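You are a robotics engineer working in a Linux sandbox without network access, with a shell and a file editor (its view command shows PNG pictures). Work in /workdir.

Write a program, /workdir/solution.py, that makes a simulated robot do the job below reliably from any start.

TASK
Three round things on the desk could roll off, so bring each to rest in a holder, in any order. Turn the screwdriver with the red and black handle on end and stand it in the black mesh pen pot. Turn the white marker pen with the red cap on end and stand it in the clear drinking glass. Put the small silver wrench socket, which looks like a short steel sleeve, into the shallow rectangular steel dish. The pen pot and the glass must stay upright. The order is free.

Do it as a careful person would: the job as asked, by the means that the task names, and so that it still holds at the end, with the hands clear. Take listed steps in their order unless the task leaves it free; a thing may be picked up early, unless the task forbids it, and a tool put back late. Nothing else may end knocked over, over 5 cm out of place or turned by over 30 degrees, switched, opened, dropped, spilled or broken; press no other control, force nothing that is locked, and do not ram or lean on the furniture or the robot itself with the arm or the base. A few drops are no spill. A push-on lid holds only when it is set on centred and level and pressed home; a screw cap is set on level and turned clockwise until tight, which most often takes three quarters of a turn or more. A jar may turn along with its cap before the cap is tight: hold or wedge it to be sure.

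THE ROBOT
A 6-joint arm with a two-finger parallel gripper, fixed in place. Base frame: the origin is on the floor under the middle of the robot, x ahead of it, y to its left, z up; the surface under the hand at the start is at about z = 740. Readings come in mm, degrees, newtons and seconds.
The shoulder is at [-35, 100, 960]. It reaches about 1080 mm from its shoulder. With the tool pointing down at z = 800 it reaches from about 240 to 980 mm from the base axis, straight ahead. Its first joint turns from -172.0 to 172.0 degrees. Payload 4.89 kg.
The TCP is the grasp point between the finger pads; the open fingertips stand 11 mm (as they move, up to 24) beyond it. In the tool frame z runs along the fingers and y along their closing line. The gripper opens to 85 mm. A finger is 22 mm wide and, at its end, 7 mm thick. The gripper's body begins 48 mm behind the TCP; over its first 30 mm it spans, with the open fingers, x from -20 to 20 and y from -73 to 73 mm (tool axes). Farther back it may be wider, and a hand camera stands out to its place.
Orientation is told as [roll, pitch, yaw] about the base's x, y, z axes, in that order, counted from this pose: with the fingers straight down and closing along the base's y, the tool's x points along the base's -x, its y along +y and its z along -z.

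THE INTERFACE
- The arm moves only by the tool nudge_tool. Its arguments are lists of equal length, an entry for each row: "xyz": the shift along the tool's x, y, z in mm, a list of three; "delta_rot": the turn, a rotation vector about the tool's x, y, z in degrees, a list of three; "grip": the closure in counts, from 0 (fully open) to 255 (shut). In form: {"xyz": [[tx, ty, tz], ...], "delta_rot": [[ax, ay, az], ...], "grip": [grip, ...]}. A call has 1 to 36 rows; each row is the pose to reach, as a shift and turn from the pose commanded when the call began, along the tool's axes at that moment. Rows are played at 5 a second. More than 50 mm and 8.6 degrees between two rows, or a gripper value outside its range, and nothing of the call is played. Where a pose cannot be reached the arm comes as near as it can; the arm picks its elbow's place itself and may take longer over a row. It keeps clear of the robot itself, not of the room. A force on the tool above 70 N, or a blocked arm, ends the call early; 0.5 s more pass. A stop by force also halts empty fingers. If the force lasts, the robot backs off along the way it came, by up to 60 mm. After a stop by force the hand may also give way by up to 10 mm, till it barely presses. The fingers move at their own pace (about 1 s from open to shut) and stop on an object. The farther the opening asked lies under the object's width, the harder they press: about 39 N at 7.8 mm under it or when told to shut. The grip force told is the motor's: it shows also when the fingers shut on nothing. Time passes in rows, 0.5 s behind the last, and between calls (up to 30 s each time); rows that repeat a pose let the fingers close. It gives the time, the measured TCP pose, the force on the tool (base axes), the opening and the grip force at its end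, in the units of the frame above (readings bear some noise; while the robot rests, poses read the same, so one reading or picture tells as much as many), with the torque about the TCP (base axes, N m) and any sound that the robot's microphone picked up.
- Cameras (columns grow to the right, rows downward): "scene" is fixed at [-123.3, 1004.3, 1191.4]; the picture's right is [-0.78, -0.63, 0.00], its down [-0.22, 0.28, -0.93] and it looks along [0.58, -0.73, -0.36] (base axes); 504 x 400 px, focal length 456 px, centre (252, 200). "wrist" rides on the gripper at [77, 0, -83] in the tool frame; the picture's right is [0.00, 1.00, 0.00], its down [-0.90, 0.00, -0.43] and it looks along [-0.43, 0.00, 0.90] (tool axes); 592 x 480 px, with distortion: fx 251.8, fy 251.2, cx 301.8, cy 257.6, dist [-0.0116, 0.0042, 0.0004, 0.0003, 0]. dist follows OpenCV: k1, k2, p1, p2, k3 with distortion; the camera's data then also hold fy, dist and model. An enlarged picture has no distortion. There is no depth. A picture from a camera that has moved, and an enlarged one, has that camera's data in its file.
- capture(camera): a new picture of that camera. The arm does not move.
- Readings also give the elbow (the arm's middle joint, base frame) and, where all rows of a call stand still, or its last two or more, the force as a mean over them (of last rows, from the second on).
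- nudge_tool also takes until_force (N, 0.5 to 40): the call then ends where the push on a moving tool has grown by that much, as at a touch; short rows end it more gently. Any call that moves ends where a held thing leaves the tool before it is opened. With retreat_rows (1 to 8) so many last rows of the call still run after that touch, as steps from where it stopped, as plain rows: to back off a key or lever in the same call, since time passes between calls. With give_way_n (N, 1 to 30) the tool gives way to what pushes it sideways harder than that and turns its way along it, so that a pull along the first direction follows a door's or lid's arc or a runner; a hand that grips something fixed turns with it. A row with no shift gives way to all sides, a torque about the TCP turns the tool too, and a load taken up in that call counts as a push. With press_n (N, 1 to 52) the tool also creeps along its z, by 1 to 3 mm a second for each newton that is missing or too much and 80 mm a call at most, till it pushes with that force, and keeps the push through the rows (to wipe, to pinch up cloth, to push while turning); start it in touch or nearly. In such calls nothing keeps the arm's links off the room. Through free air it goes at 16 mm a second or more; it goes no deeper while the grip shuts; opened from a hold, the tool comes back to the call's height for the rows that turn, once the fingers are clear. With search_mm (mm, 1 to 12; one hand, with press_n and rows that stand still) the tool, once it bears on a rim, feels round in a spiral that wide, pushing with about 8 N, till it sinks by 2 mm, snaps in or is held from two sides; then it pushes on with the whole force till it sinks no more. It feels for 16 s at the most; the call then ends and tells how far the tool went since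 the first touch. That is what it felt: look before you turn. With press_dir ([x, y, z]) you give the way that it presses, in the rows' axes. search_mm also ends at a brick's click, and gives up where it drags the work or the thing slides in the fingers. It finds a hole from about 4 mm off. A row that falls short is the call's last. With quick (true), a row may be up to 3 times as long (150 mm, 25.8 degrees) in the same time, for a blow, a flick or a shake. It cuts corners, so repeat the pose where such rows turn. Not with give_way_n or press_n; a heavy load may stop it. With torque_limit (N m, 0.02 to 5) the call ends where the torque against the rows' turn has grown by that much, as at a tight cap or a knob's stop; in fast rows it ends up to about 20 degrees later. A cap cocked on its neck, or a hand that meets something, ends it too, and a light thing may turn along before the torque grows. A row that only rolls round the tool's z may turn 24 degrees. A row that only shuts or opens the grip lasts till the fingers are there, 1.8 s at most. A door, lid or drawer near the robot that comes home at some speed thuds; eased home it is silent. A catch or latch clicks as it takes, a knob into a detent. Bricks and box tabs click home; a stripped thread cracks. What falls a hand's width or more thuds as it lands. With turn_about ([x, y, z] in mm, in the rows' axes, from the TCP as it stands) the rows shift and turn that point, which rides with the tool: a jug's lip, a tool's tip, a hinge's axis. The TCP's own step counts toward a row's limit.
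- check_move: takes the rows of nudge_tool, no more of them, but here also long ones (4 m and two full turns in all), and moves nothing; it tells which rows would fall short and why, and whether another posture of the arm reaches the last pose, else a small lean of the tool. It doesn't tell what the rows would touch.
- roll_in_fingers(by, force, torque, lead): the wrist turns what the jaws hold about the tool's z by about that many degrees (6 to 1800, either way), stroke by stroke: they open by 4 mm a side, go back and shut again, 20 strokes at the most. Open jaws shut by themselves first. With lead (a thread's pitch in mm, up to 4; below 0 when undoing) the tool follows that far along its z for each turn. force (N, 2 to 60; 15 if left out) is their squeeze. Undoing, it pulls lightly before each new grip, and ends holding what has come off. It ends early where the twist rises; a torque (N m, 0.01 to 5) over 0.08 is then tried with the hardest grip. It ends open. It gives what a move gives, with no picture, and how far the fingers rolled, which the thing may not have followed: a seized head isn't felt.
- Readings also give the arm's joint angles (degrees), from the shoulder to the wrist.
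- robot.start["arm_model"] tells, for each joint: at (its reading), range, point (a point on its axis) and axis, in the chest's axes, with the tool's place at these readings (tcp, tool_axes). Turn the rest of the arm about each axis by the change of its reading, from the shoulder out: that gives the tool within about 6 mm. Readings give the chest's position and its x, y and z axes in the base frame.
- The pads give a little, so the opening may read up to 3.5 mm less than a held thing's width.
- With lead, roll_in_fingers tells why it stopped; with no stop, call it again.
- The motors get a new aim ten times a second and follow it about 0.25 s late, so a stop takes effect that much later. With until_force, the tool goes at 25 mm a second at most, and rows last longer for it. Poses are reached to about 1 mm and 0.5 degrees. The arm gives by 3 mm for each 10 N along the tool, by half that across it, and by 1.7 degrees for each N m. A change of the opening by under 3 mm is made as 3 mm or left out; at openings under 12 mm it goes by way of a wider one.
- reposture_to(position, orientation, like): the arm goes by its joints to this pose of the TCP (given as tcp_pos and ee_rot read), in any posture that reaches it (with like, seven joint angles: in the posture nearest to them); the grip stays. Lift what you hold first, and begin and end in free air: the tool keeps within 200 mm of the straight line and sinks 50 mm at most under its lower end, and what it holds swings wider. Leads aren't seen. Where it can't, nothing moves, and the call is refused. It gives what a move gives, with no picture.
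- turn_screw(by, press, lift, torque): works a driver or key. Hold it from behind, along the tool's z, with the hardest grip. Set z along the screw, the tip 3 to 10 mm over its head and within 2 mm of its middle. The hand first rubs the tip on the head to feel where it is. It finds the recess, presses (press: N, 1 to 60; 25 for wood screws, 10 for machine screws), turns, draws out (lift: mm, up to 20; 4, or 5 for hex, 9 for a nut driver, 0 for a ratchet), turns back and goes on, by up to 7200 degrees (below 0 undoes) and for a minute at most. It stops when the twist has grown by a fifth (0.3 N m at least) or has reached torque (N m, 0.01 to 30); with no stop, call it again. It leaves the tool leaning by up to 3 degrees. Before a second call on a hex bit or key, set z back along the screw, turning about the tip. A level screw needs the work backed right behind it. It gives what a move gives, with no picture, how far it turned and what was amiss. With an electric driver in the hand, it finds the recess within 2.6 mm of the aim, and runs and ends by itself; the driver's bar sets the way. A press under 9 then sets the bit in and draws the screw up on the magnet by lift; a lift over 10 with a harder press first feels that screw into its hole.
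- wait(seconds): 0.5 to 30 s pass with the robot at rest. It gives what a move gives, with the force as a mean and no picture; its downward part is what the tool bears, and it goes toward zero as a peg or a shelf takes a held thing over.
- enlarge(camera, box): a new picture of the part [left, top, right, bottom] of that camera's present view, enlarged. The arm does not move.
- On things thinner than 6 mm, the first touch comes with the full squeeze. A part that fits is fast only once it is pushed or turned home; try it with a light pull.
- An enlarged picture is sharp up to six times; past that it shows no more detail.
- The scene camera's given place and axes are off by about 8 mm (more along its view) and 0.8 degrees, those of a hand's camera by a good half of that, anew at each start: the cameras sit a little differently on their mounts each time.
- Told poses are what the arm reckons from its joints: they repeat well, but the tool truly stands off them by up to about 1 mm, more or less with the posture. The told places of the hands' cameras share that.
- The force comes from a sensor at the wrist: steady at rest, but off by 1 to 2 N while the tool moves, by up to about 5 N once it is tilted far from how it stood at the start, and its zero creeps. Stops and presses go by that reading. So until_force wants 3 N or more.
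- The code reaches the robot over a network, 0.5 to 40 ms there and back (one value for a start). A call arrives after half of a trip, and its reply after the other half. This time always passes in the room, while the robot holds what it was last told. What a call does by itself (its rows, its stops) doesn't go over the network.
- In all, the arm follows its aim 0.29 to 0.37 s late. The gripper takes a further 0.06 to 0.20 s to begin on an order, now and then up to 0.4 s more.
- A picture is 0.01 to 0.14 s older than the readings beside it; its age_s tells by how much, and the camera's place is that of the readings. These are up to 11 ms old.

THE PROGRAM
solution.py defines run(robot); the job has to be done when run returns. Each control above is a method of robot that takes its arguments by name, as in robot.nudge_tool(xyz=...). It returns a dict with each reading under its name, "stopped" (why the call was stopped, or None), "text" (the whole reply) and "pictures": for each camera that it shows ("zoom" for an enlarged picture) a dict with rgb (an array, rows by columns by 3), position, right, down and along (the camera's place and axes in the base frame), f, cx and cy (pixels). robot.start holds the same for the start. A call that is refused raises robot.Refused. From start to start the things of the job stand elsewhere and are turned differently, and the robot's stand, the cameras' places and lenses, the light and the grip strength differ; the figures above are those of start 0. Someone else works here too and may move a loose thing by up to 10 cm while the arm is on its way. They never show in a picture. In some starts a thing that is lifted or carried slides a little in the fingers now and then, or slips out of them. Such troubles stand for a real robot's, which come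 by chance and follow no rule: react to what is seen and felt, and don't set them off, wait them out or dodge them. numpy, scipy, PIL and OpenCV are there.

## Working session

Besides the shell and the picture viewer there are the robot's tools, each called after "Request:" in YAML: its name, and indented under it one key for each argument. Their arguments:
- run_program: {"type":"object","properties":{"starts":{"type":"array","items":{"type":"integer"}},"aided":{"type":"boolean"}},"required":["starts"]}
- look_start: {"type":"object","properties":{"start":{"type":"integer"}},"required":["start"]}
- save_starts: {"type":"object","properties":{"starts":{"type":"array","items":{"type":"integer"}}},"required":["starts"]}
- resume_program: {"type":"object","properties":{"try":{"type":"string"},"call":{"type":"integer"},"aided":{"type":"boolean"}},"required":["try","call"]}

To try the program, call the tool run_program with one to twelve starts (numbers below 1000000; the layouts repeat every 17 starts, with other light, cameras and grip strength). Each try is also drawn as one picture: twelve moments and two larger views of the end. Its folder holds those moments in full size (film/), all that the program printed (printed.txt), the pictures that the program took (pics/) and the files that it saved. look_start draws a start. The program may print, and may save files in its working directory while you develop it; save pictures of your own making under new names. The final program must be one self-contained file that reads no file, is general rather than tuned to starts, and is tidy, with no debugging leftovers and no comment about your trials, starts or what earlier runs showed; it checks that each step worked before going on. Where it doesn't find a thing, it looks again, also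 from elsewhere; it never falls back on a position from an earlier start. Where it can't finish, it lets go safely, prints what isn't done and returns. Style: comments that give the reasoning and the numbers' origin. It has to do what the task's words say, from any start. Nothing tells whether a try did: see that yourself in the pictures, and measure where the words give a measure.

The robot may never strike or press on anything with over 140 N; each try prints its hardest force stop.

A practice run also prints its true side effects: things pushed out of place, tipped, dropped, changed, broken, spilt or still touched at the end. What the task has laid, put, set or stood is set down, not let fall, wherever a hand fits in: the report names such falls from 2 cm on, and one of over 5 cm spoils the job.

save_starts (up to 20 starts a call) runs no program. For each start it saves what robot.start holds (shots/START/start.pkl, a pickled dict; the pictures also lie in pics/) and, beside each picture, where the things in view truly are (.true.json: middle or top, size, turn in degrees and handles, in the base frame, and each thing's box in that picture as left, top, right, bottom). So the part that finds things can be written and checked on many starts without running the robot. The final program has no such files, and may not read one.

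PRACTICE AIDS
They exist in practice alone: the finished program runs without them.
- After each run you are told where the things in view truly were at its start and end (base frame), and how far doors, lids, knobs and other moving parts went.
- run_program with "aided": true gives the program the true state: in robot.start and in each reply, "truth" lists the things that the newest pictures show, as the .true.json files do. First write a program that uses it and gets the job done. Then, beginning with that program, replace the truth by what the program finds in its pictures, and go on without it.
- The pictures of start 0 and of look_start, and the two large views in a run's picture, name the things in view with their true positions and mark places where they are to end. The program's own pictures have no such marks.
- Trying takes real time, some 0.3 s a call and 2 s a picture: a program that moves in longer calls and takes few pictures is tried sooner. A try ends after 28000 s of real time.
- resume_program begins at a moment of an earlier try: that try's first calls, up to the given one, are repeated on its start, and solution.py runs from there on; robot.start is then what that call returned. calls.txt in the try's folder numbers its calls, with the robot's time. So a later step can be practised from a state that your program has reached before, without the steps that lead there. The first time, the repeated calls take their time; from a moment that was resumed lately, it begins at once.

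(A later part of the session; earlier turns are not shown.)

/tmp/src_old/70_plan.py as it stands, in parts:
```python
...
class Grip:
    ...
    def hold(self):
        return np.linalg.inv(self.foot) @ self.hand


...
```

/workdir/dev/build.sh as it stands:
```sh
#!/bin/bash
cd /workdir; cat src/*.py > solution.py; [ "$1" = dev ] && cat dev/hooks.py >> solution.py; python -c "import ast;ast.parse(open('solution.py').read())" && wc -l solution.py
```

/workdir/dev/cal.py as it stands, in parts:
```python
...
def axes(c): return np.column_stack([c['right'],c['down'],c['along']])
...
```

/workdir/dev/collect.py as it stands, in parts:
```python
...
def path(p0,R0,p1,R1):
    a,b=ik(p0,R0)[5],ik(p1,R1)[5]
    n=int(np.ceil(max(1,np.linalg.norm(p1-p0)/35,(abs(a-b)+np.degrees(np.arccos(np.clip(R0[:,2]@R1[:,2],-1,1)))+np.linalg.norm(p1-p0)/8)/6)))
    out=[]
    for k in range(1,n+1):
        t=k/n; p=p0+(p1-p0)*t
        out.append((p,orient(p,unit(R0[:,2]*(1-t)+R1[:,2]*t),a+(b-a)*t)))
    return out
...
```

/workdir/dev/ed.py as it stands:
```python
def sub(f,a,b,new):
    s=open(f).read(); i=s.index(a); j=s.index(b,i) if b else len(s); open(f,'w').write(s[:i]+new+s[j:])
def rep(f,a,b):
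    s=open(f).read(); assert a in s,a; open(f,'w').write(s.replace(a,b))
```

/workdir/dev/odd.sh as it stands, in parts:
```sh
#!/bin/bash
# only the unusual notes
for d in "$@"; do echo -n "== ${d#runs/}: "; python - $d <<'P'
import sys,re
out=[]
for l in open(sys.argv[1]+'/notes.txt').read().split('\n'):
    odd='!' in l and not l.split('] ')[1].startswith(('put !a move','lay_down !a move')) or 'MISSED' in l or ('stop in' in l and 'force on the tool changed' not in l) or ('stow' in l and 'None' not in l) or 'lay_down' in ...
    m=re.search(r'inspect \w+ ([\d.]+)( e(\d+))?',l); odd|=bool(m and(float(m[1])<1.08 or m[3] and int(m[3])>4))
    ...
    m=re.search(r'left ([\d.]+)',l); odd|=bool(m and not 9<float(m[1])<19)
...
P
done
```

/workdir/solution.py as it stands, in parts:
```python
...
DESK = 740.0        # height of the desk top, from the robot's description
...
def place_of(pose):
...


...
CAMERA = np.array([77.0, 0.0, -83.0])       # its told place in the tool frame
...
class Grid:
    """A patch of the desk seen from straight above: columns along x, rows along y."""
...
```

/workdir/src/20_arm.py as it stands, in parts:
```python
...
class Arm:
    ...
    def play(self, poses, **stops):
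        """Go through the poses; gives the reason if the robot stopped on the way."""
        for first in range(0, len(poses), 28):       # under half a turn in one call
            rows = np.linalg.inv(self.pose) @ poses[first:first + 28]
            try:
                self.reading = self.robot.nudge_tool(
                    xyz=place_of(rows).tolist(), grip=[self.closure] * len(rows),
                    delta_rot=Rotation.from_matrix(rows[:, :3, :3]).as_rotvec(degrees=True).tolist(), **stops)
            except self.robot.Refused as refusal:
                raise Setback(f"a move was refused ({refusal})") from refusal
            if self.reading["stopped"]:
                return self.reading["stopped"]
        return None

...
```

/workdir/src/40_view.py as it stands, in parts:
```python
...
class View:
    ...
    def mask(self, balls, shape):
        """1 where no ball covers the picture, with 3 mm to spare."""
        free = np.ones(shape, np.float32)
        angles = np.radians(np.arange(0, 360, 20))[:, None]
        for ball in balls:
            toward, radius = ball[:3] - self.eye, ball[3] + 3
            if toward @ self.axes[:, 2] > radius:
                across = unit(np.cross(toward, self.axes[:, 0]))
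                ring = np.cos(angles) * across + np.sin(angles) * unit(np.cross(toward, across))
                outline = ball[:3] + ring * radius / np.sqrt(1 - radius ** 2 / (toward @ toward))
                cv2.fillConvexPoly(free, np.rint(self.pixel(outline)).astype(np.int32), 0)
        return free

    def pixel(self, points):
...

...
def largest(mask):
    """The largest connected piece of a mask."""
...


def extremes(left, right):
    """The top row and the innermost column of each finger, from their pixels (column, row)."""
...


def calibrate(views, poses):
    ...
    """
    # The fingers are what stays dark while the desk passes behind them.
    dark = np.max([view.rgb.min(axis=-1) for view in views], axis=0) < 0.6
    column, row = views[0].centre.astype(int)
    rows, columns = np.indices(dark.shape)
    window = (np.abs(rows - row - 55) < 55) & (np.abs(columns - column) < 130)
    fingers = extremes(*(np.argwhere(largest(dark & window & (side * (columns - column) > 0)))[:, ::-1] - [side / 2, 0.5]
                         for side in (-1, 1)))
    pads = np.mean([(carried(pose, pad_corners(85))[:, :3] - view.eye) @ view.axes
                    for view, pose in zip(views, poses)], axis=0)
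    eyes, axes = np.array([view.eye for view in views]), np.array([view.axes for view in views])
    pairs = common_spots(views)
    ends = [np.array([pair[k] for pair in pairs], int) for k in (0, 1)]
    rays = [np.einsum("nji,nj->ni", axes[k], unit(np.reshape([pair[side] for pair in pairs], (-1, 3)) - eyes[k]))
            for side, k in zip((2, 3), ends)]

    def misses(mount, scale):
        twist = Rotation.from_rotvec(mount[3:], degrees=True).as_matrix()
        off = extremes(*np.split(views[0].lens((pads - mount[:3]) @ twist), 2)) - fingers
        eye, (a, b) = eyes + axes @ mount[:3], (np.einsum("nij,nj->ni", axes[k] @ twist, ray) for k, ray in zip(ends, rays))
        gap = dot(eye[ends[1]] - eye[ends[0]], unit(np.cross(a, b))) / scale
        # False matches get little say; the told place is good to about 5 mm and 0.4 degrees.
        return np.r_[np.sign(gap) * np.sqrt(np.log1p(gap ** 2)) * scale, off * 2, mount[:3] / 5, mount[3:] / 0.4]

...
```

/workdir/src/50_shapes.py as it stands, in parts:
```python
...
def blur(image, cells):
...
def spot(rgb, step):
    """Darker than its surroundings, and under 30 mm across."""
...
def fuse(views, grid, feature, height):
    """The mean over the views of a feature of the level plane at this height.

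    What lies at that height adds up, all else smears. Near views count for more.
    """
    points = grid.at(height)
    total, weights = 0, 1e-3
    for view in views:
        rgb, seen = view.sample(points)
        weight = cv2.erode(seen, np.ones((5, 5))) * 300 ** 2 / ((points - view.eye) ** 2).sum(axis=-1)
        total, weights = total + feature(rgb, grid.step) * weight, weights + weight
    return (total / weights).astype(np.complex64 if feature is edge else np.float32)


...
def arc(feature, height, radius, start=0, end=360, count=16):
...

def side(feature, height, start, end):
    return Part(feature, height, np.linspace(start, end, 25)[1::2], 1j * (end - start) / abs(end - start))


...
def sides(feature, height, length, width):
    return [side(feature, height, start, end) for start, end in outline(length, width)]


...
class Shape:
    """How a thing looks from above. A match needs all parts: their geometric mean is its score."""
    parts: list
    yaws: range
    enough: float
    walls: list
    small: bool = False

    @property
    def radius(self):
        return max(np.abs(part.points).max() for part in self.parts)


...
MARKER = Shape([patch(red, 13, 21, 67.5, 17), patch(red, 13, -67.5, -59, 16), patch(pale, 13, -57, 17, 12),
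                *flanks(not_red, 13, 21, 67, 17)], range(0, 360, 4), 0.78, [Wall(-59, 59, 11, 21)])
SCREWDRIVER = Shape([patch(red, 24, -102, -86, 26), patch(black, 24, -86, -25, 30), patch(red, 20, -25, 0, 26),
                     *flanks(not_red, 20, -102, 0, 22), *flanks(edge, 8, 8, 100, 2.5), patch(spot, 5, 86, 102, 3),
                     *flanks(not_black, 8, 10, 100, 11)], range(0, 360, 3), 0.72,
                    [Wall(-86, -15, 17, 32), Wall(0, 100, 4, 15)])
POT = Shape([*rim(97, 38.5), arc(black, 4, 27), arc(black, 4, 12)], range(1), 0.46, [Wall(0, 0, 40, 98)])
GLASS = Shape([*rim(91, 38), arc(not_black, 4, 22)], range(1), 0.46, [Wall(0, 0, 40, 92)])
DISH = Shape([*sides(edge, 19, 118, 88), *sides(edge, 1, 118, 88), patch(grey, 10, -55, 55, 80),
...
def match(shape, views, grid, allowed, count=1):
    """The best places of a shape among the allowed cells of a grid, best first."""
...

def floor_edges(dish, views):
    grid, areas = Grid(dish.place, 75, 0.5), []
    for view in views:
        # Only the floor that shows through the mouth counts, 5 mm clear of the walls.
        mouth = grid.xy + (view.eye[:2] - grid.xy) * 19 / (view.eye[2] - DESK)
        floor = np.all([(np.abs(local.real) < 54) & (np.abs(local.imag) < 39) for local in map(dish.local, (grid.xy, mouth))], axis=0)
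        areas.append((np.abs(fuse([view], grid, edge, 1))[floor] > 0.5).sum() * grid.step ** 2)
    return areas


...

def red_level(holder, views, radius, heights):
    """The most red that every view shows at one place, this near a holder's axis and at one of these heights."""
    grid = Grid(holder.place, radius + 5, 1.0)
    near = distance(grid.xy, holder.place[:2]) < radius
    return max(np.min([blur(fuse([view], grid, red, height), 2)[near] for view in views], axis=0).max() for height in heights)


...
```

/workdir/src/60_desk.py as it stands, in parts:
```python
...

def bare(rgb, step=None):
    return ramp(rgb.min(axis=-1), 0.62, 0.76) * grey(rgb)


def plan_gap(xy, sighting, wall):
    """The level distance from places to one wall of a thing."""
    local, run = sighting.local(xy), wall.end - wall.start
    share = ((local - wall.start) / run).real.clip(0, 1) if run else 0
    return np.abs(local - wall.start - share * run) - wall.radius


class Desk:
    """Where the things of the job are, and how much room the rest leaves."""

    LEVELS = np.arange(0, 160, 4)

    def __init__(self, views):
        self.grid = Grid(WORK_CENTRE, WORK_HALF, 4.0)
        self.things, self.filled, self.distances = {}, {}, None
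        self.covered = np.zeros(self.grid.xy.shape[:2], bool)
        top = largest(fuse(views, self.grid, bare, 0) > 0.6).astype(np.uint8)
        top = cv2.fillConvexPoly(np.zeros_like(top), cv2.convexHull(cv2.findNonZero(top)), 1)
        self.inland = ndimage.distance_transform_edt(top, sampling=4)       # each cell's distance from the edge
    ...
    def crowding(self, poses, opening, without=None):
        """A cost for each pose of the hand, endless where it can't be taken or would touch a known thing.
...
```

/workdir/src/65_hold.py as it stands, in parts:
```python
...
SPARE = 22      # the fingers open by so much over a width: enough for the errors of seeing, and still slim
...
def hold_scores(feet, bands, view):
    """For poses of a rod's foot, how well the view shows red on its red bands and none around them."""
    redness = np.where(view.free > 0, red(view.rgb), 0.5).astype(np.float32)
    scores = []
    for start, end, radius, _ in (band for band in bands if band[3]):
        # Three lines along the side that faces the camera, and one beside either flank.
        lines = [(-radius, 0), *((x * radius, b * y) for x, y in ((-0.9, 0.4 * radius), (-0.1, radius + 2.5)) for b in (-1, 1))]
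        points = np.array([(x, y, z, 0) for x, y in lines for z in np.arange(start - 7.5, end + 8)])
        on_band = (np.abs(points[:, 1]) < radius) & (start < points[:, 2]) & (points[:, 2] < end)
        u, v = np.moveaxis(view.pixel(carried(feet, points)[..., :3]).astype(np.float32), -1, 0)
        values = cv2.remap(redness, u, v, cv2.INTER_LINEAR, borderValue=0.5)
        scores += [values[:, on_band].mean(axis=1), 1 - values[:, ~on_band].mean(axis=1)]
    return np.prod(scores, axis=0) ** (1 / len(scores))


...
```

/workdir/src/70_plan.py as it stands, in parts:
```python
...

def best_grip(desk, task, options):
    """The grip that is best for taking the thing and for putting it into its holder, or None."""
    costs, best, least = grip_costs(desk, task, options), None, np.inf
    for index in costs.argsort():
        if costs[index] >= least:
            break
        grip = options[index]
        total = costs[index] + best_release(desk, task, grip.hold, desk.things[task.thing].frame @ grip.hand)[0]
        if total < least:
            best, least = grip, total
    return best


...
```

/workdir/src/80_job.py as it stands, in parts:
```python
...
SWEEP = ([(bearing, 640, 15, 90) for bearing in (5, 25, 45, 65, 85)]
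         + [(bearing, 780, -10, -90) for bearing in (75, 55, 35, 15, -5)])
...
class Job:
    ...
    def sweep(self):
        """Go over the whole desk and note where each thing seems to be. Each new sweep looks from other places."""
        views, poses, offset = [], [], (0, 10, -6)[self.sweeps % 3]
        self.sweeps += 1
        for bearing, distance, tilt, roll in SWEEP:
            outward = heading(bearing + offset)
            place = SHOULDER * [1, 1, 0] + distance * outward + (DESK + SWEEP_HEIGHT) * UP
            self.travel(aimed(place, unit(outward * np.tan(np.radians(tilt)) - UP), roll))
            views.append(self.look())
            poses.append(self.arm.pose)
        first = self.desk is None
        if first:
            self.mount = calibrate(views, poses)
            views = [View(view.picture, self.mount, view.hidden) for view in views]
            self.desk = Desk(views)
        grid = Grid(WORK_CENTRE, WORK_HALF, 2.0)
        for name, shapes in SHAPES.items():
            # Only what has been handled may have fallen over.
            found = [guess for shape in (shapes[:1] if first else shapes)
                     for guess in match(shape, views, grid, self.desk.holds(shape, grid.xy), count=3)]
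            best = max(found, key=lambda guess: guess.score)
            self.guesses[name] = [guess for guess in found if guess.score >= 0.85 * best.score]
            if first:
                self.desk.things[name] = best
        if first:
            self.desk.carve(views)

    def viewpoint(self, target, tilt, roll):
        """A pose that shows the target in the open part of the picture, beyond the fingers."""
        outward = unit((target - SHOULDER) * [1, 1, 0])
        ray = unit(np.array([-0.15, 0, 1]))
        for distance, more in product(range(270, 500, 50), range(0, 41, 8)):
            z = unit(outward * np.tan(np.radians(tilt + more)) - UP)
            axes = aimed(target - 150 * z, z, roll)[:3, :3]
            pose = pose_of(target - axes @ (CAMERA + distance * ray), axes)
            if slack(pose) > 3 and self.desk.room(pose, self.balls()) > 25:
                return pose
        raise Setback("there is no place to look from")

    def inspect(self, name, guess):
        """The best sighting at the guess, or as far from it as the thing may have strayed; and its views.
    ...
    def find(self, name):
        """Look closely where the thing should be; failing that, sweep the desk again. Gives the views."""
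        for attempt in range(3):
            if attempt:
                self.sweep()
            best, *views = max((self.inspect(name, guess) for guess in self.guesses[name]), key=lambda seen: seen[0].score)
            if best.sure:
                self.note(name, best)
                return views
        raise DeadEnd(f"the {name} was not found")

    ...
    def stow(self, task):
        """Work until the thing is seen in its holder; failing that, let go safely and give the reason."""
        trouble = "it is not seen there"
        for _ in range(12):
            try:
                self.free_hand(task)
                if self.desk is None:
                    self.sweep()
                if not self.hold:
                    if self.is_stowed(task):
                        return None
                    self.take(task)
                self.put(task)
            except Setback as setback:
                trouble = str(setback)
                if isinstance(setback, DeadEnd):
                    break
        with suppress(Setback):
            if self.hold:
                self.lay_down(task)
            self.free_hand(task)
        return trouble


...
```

View /workdir/dev/out.png

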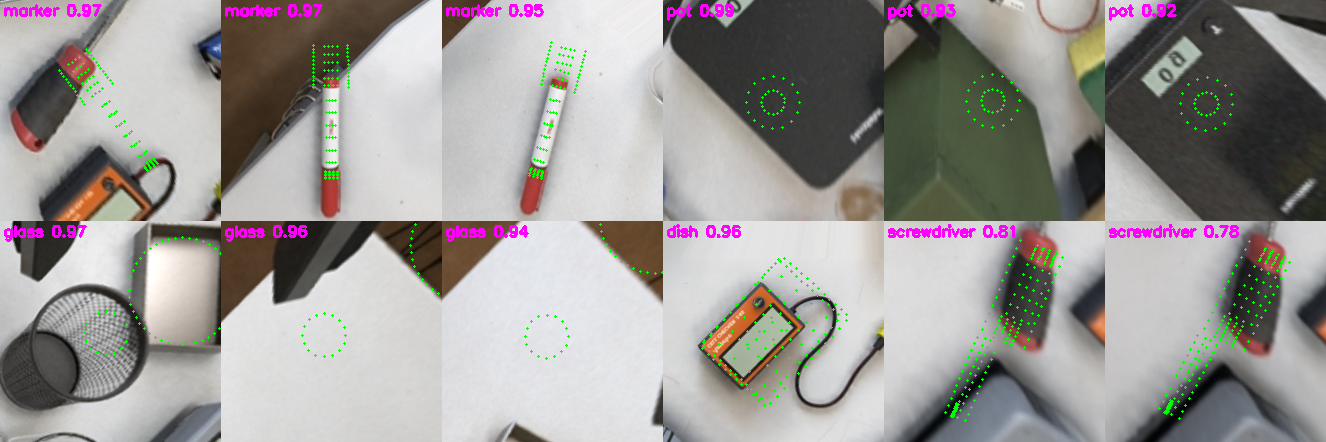

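```bash
cd /workdir && python - <<'E'
import sys; sys.path.insert(0,'dev')
from ed import *
f='src/50_shapes.py'
rep(f,'range(0, 360, 4), 0.78,','range(0, 360, 4), 0.82,')
rep(f,'range(0, 360, 3), 0.72,','range(0, 360, 3), 0.66,')
rep(f,'arc(not_black, 4, 22)], range(1), 0.46','arc(not_black, 4, 22)], range(1), 0.5')
E
cat dev/e_miss.py | head -40; cat dev/e_near2.py | head -40
```

```text
exec(open('dev/log.py').read())
from multiprocessing import Pool
def one(d):
    cv2.setNumThreads(1); L=log(d); out=[]; rng=np.random.default_rng(0)
    for k,e in enumerate(L):
        if e['call']=='enlarge' and e['stack'][1].startswith('misses'):
            n=e['stack'][1][7:-1]; p,y,_=e['things'][n]; stage=e['stack'][2]
            if distance(p[:2],np.array(e['truth'][n]['centre'][:2]))>8: continue
            w=view_of(L,max(i for i in range(k) if L[i]['call']=='capture'))
            for off in (0,15,30,30,60,60,100):
                old=Sighting(SHAPES[n][0],p+off*heading(rng.uniform(0,360)),y,1); v=w if off else view_of(L,k)
                sh=visible_part(old,v,bool(e['hold']))
                if sh is None: out.append((n,off,None,None)); continue
                s=search([sh],[v],old.place,20); out.append((n,off,s.score,distance(s.place,old.place)))
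    return out
R=sum(Pool(2).map(one,sys.argv[1:]),[])
for n in SHAPES:
    t=[r for r in R if r[0]==n and r[1]==0]; f=[r for r in R if r[0]==n and r[1]>0]
    print(n,'true',sorted(round(float(r[2]),2) for r in t if r[2] is not None)[:4],'unseen',sum(r[2] is None for r in t),'/',len(t),
      'undetected',sorted([(round(float(r[2]),2),r[1]) for r in f if r[2] is not None and r[3]<=7])[::-1][:5],'unseen',sum(r[2] is None for r in f),'/',len(f))
exec(open('dev/common.py').read())
C=pickle.load(open('dev/cal3.pkl','rb'))
for n in sys.argv[1:]:
    N=NAMES[n]; R=[]
    for d in DIRS:
        o=load(d); k=[i for i,e in enumerate(o) if e['tag']=='zoom '+N][0]; T=truth_upto(o,k)[N]
        w=View(o[k-1]['cam'],C[d],balls_of(o[k])); v=View(o[k]['cam'],C[d],balls_of(o[k]),w.white)
        s=search(SHAPES[n],[v],np.r_[np.add(T['centre'][:2],[5,3]),DESK],15); e=s.place-T['centre']
        R.append((e@heading(T['yaw']),e@heading(T['yaw']+90),(s.yaw-T['yaw']+180)%360-180,s.score))
    R=np.array(R); print(n); print(np.round(R.T,2 ).tolist()[0]); print('mean',R.mean(0).round(2),'sd',R.std(0).round(2),'min score',R[:,3].min().round(2))
```

```bash
cd /workdir && time python dev/e_miss.py runs/01[67]_start*; cat dev/e_in.py | head -20; time python dev/e_in.py runs/017_start* | tail -8
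```

```text
socket true [1.0, 1.07, 1.07, 1.2] unseen 0 / 23 undetected [(0.69, 60), (0.37, 60), (0.36, 60), (0.29, 100), (0.28, 100)] unseen 2 / 138
marker true [1.16, 1.17, 1.17, 1.17] unseen 0 / 23 undetected [(0.84, 30), (0.84, 30), (0.51, 30), (0.49, 30), (0.48, 30)] unseen 2 / 138
screwdriver true [1.18, 1.19, 1.21, 1.21] unseen 0 / 25 undetected [] unseen 2 / 150
dish true [0.82, 0.89, 0.9, 0.95] unseen 0 / 49 undetected [(0.31, 30), (0.31, 30), (0.13, 60), (0.12, 60), (0.04, 60)] unseen 17 / 294
glass true [0.31, 1.13, 1.21, 1.21] unseen 9 / 75 undetected [(0.44, 30), (0.42, 30), (0.26, 100), (0.21, 100), (0.15, 60)] unseen 79 / 450
pot true [0.68, 0.88, 0.91, 0.91] unseen 20 / 82 undetected [(1.42, 15), (0.99, 30), (0.67, 60), (0.48, 30), (0.27, 60)] unseen 157 / 492
exec(open('dev/log.py').read())
R={}
for d in sys.argv[1:]:
    L=log(d)
    for n,th in(('dish','socket'),('glass','marker'),('pot','screwdriver')):
        ks=[k for k,e in enumerate(L) if e['call']=='enlarge' and f'inspect({n})' in e['stack'] and not e['hold']]
        ks=list(zip(ks[::2],ks[1::2])); ks=ks[:2]+ks[2:][-1:]
        for a,b in ks:
            e=L[b]; s=true_sighting(e,n); inn=np.linalg.norm(np.subtract(e['truth'][th]['centre'],e['truth'][n]['centre'])[:2])<55
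            r=floor_edges(s,[view_of(L,a),view_of(L,b)]) if n=='dish' else red_level(s,[view_of(L,a-1),view_of(L,b-1)],*((52,range(115,145,5)) if n=='glass' else (28,range(85,105,5))))
            R.setdefault((n,bool(inn)),[]).append(np.round(r).astype(int).tolist() if n=='dish' else round(float(r),2))
for k,v in sorted(R.items()): print(k,v)
('dish', False) [[2, 0], [0, 0], [0, 0], [0, 0], [0, 0], [0, 2], [0, 0], [3, 39], [0, 0], [42, 14], [0, 0], [1, 0], [1, 0], [0, 0], [0, 0]]
('dish', True) [[199, 222], [217, 148], [226, 196], [235, 195], [159, 177], [183, 170], [172, 174], [294, 281], [232, 210], [229, 245], [258, 288], [265, 284], [187, 200], [218, 168], [170, 194]]
('glass', False) [0.0, 0.0, 0.0, 0.0, 0.0, 0.0, 0.0, 0.0, 0.0, 0.0, 0.0]
('glass', True) [1.0, 1.0, 1.0, 1.0, 1.0, 1.0, 1.0, 1.0, 0.59, 0.57, 1.0, 1.0, 1.0, 1.0, 1.0, 1.0, 1.0, 1.0, 1.0]
('pot', False) [0.0, 0.0, 0.0, 0.0, 0.0, 0.0, 0.0, 0.0, 0.0, 0.0, 0.0]
('pot', True) [1.0, 1.0, 1.0, 1.0, 1.0, 1.0, 1.0, 1.0, 1.0, 1.0, 1.0, 1.0, 1.0, 1.0, 1.0, 1.0, 1.0, 1.0, 1.0]
real	1m9.057s
user	2m7.157s
sys	0m0.774s

real	0m8.112s
user	0m8.119s
sys	0m0.184s
```

```bash
cd /workdir && python - <<'E'
import sys,re; sys.path.insert(0,'dev')
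from ed import *
for f in ('src/50_shapes.py','src/60_desk.py'):
    s=open(f).read().replace('(rgb, step=None)','(rgb)'); open(f,'w').write(s)
f='src/50_shapes.py'
rep(f,'''        total, weights = total + feature(rgb, grid.step) * weight, weights + weight
''','''        values = spot(rgb, grid.step) if feature is spot else feature(rgb)
        total, weights = total + values * weight, weights + weight
''')
rep(f,'''    enough: float
    walls: list
''','''    enough: float       # a score that lies between the thing's own and those of its look-alikes
    walls: list
''')
sub(f,'def floor_edges(dish, views):','def red_level','''def floor_edges(dish, view):
    """The area in mm² that sharp edges cover on the dish's floor."""
    grid = Grid(dish.place, 75, 0.5)
    # Only the floor that shows through the mouth counts, 5 mm clear of the walls.
    mouth = grid.xy + (view.eye[:2] - grid.xy) * 19 / (view.eye[2] - DESK)
    local = dish.local(np.array([grid.xy, mouth]))
    floor = ((np.abs(local.real) < 54) & (np.abs(local.imag) < 39)).all(axis=0)
    return (np.abs(fuse([view], grid, edge, 1))[floor] > 0.5).sum() * grid.step ** 2


def socket_is_in(dish, wide, close):
    """Its outline and bore make 130 mm of edges, each 1.5 mm wide; the bare floor has only soft reflections."""
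    return np.mean([floor_edges(dish, view) for view in close]) > 85


''')
f='src/80_job.py'
rep(f,'for bearing, distance, tilt, roll in SWEEP:','for bearing, radius, tilt, roll in SWEEP:')
rep(f,'SHOULDER * [1, 1, 0] + distance * outward','SHOULDER * [1, 1, 0] + radius * outward')
rep(f,'for distance, more in product','for back, more in product')
rep(f,'(CAMERA + distance * ray)','(CAMERA + back * ray)')
rep(f,'''            except Setback as setback:
''','''            except (Setback, self.robot.Refused) as setback:
''')
rep(f,'with suppress(Setback):','with suppress(Setback, self.robot.Refused):')
f='src/20_arm.py'
sub(f,'            try:\n                self.reading = self.robot.nudge_tool(','            if self.reading["stopped"]:','''            self.reading = self.robot.nudge_tool(
                xyz=place_of(rows).tolist(), grip=[self.closure] * len(rows),
                delta_rot=Rotation.from_matrix(rows[:, :3, :3]).as_rotvec(degrees=True).tolist(), **stops)
''')
E
cat dev/ed.py; sed -n '/^def floor_edges/,$p' src/50_shapes.py; sed -n '/def play/,/def follow/p' src/20_arm.py; dev/build.sh; awk 'length>120{print FILENAME": "FNR": "length}' solution.py; python -m pyflakes solution.py 2>&1 | head
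```

```text
def sub(f,a,b,new):
    s=open(f).read(); i=s.index(a); j=s.index(b,i) if b else len(s); open(f,'w').write(s[:i]+new+s[j:])
def rep(f,a,b):
    s=open(f).read(); assert a in s,a; open(f,'w').write(s.replace(a,b))
def floor_edges(dish, view):
    """The area in mm² that sharp edges cover on the dish's floor."""
    grid = Grid(dish.place, 75, 0.5)
    # Only the floor that shows through the mouth counts, 5 mm clear of the walls.
    mouth = grid.xy + (view.eye[:2] - grid.xy) * 19 / (view.eye[2] - DESK)
    local = dish.local(np.array([grid.xy, mouth]))
    floor = ((np.abs(local.real) < 54) & (np.abs(local.imag) < 39)).all(axis=0)
    return (np.abs(fuse([view], grid, edge, 1))[floor] > 0.5).sum() * grid.step ** 2


def socket_is_in(dish, wide, close):
    """Its outline and bore make 130 mm of edges, each 1.5 mm wide; the bare floor has only soft reflections."""
    return np.mean([floor_edges(dish, view) for view in close]) > 85


def red_level(holder, views, radius, heights):
    """The most red that every view shows at one place, this near a holder's axis and at one of these heights."""
    grid = Grid(holder.place, radius + 5, 1.0)
    near = distance(grid.xy, holder.place[:2]) < radius
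    return max(np.min([blur(fuse([view], grid, red, height), 2)[near] for view in views], axis=0).max() for height in heights)


def marker_is_in(glass, wide, close):
    """Both its ends are red, and the upper one stands out of the glass, upright or leaning over the rim."""
    return red_level(glass, wide, 52, range(115, 145, 5)) > 0.35


def screwdriver_is_in(pot, wide, close):
    """The red collar of its handle is in the pot's mouth."""
    return red_level(pot, wide, 28, range(85, 105, 5)) > 0.35


    def play(self, poses, **stops):
        """Go through the poses; gives the reason if the robot stopped on the way."""
        for first in range(0, len(poses), 28):       # under half a turn in one call
            rows = np.linalg.inv(self.pose) @ poses[first:first + 28]
            self.reading = self.robot.nudge_tool(
                xyz=place_of(rows).tolist(), grip=[self.closure] * len(rows),
                delta_rot=Rotation.from_matrix(rows[:, :3, :3]).as_rotvec(degrees=True).tolist(), **stops)
            if self.reading["stopped"]:
                return self.reading["stopped"]
        return None

    def follow(self, poses):
1372 solution.py
solution.py: 362: 121
solution.py: 375: 124
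solution.py: 673: 126
solution.py: 842: 128
solution.py: 976: 124
solution.py: 1187: 123
python3.13: No module named pyflakes
```

```bash
cd /workdir && awk 'length>120{print FNR": "$0}' solution.py; python - <<'E'
import ast,re
s=open('solution.py').read(); t=ast.parse(s)
names=set()
for n in ast.walk(t):
    if isinstance(n,(ast.FunctionDef,ast.ClassDef)): names.add(n.name)
    if isinstance(n,ast.Name) and isinstance(n.ctx,ast.Store): names.add(n.id)
    if isinstance(n,ast.Attribute) and isinstance(n.ctx,ast.Store): names.add(n.attr)
    if isinstance(n,ast.alias): names.add(n.asname or n.name)
    if isinstance(n,ast.arg): names.add(n.arg)
used={n.id for n in ast.walk(t) if isinstance(n,ast.Name) and isinstance(n.ctx,ast.Load)}|{n.attr for n in ast.walk(t) if isinstance(n,ast.Attribute) and isinstance(n.ctx,ast.Load)}
print(sorted(names-used))
# shadowing of module-level names
top={n.name for n in t.body if isinstance(n,(ast.FunctionDef,ast.ClassDef))}
for f in ast.walk(t):
    if isinstance(f,ast.FunctionDef):
        loc={n.id for n in ast.walk(f) if isinstance(n,ast.Name) and isinstance(n.ctx,ast.Store)}|{a.arg for a in f.args.args}
        if loc&top: print(f.name,loc&top)
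        ld={n.id for n in ast.walk(f) if isinstance(n,ast.Name) and isinstance(n.ctx,ast.Load)}
        if loc-ld-{'_','self'}: print('unused in',f.name,loc-ld-{'_','self'})
E
```

```text
362:     fingers = extremes(*(np.argwhere(largest(dark & window & (side * (columns - column) > 0)))[:, ::-1] - [side / 2, 0.5]
375:         eye, (a, b) = eyes + axes @ mount[:3], (np.einsum("nij,nj->ni", axes[k] @ twist, ray) for k, ray in zip(ends, rays))
673:     return max(np.min([blur(fuse([view], grid, red, height), 2)[near] for view in views], axis=0).max() for height in heights)
842:         lines = [(-radius, 0), *((x * radius, b * y) for x, y in ((-0.9, 0.4 * radius), (-0.1, radius + 2.5)) for b in (-1, 1))]
976:     return np.array([desk.crowding(frame @ grip.hand, grip.hold.width + SPARE, task.thing) + grip.cost for grip in options])
1187:             best, *views = max((self.inspect(name, guess) for guess in self.guesses[name]), key=lambda seen: seen[0].score)
['_', '__init__']
calibrate {'side'}
unused in socket_is_in {'wide'}
unused in marker_is_in {'close'}
unused in screwdriver_is_in {'close'}
plan_gap {'run'}
releases {'side'}
mask {'outline'}
inspect {'side'}
```

```bash
cd /workdir && python - <<'E'
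import sys,re; sys.path.insert(0,'dev')
from ed import *
f='src/40_view.py'
sub(f,'    fingers = extremes(*(np.argwhere','    pads = np.mean','''    # Half a pixel goes from a pixel's middle to its upper and inner edges.
    fingers = extremes(*(np.argwhere(largest(dark & window & (side * (columns - column) > 0)))[:, ::-1]
                         - [side / 2, 0.5] for side in (-1, 1)))
''')
sub(f,'        eye, (a, b) = eyes','        gap = dot','''        eye = eyes + axes @ mount[:3]
        a, b = (np.einsum("nij,nj->ni", axes[k] @ twist, ray) for k, ray in zip(ends, rays))
''')
rep(f,'outline = ball[:3] + ring','contour = ball[:3] + ring'); rep(f,'self.pixel(outline)','self.pixel(contour)')
f='src/50_shapes.py'
rep(f,'def side(feature','def stroke(feature'); rep(f,'[side(feature','[stroke(feature')
sub(f,'    return max(np.min([blur(fuse([view], grid, red','\n\n\ndef marker_is_in','''    levels = [[blur(fuse([view], grid, red, height), 2)[near] for height in heights] for view in views]
    return np.min(levels, axis=0).max()''')
f='src/60_desk.py'
sub(f,'    local, run =','\n\n\nclass Desk','''    local, span = sighting.local(xy), wall.end - wall.start
    share = ((local - wall.start) / span).real.clip(0, 1) if span else 0
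    return np.abs(local - wall.start - share * span) - wall.radius''')
f='src/65_hold.py'
sub(f,'        lines = [(-radius, 0)','        points = np','''        lines = [(-radius, 0), *((-0.9 * radius, b * 0.4 * radius) for b in (-1, 1)),
                 *((-0.1 * radius, b * (radius + 2.5)) for b in (-1, 1))]
''')
f='src/70_plan.py'
sub(f,'    return np.array([desk.crowding(frame @ grip.hand','\n\n\ndef best_grip','''    return np.array([grip.cost + desk.crowding(frame @ grip.hand, grip.hold.width + SPARE, task.thing)
                     for grip in options])''')
f='src/80_job.py'
sub(f,'            best, *views = max(','            if best.sure','''            seen = [self.inspect(name, guess) for guess in self.guesses[name]]
            best, *views = max(seen, key=lambda each: each[0].score)
''')
rep('dev/odd.sh','''m=re.match(r'flo \\[\\s*([\\d.]+)\\s+([\\d.]+)',l); odd|=bool(m and 80<float(m[1])+float(m[2])<280)''','''m=re.match(r'flo ([\\d.]+)',l); odd|=bool(m and 50<float(m[1])<130)''')
E
sed -i 's/if len(s) > 120//' /dev/null; dev/build.sh dev; awk 'length>120{print FNR": "$0}' solution.py | head -3
```

```text
1445 solution.py
1384: _NAMES={'marker':'marker pen','screwdriver':'cross screwdriver','pot':'pen pot','glass':'tumbler','dish':'steel parts dish','socket':'socket'}
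1394:                 stack.append(f.f_code.co_name + ('(%s)' % f.f_locals['name'] if isinstance(f.f_locals.get('name'), str) else '')); f = f.f_back
1395:             e = dict(n=s.n, call=name, stack=stack, task=CUR[0], pose=s.job and s.job.arm.pose, hold=s.job and s.job.hold and (s.job.hold.foot, s.job.hold.bands), mount=s.job and s.job.mount,sed: couldn't edit /dev/null: not a regular file
```

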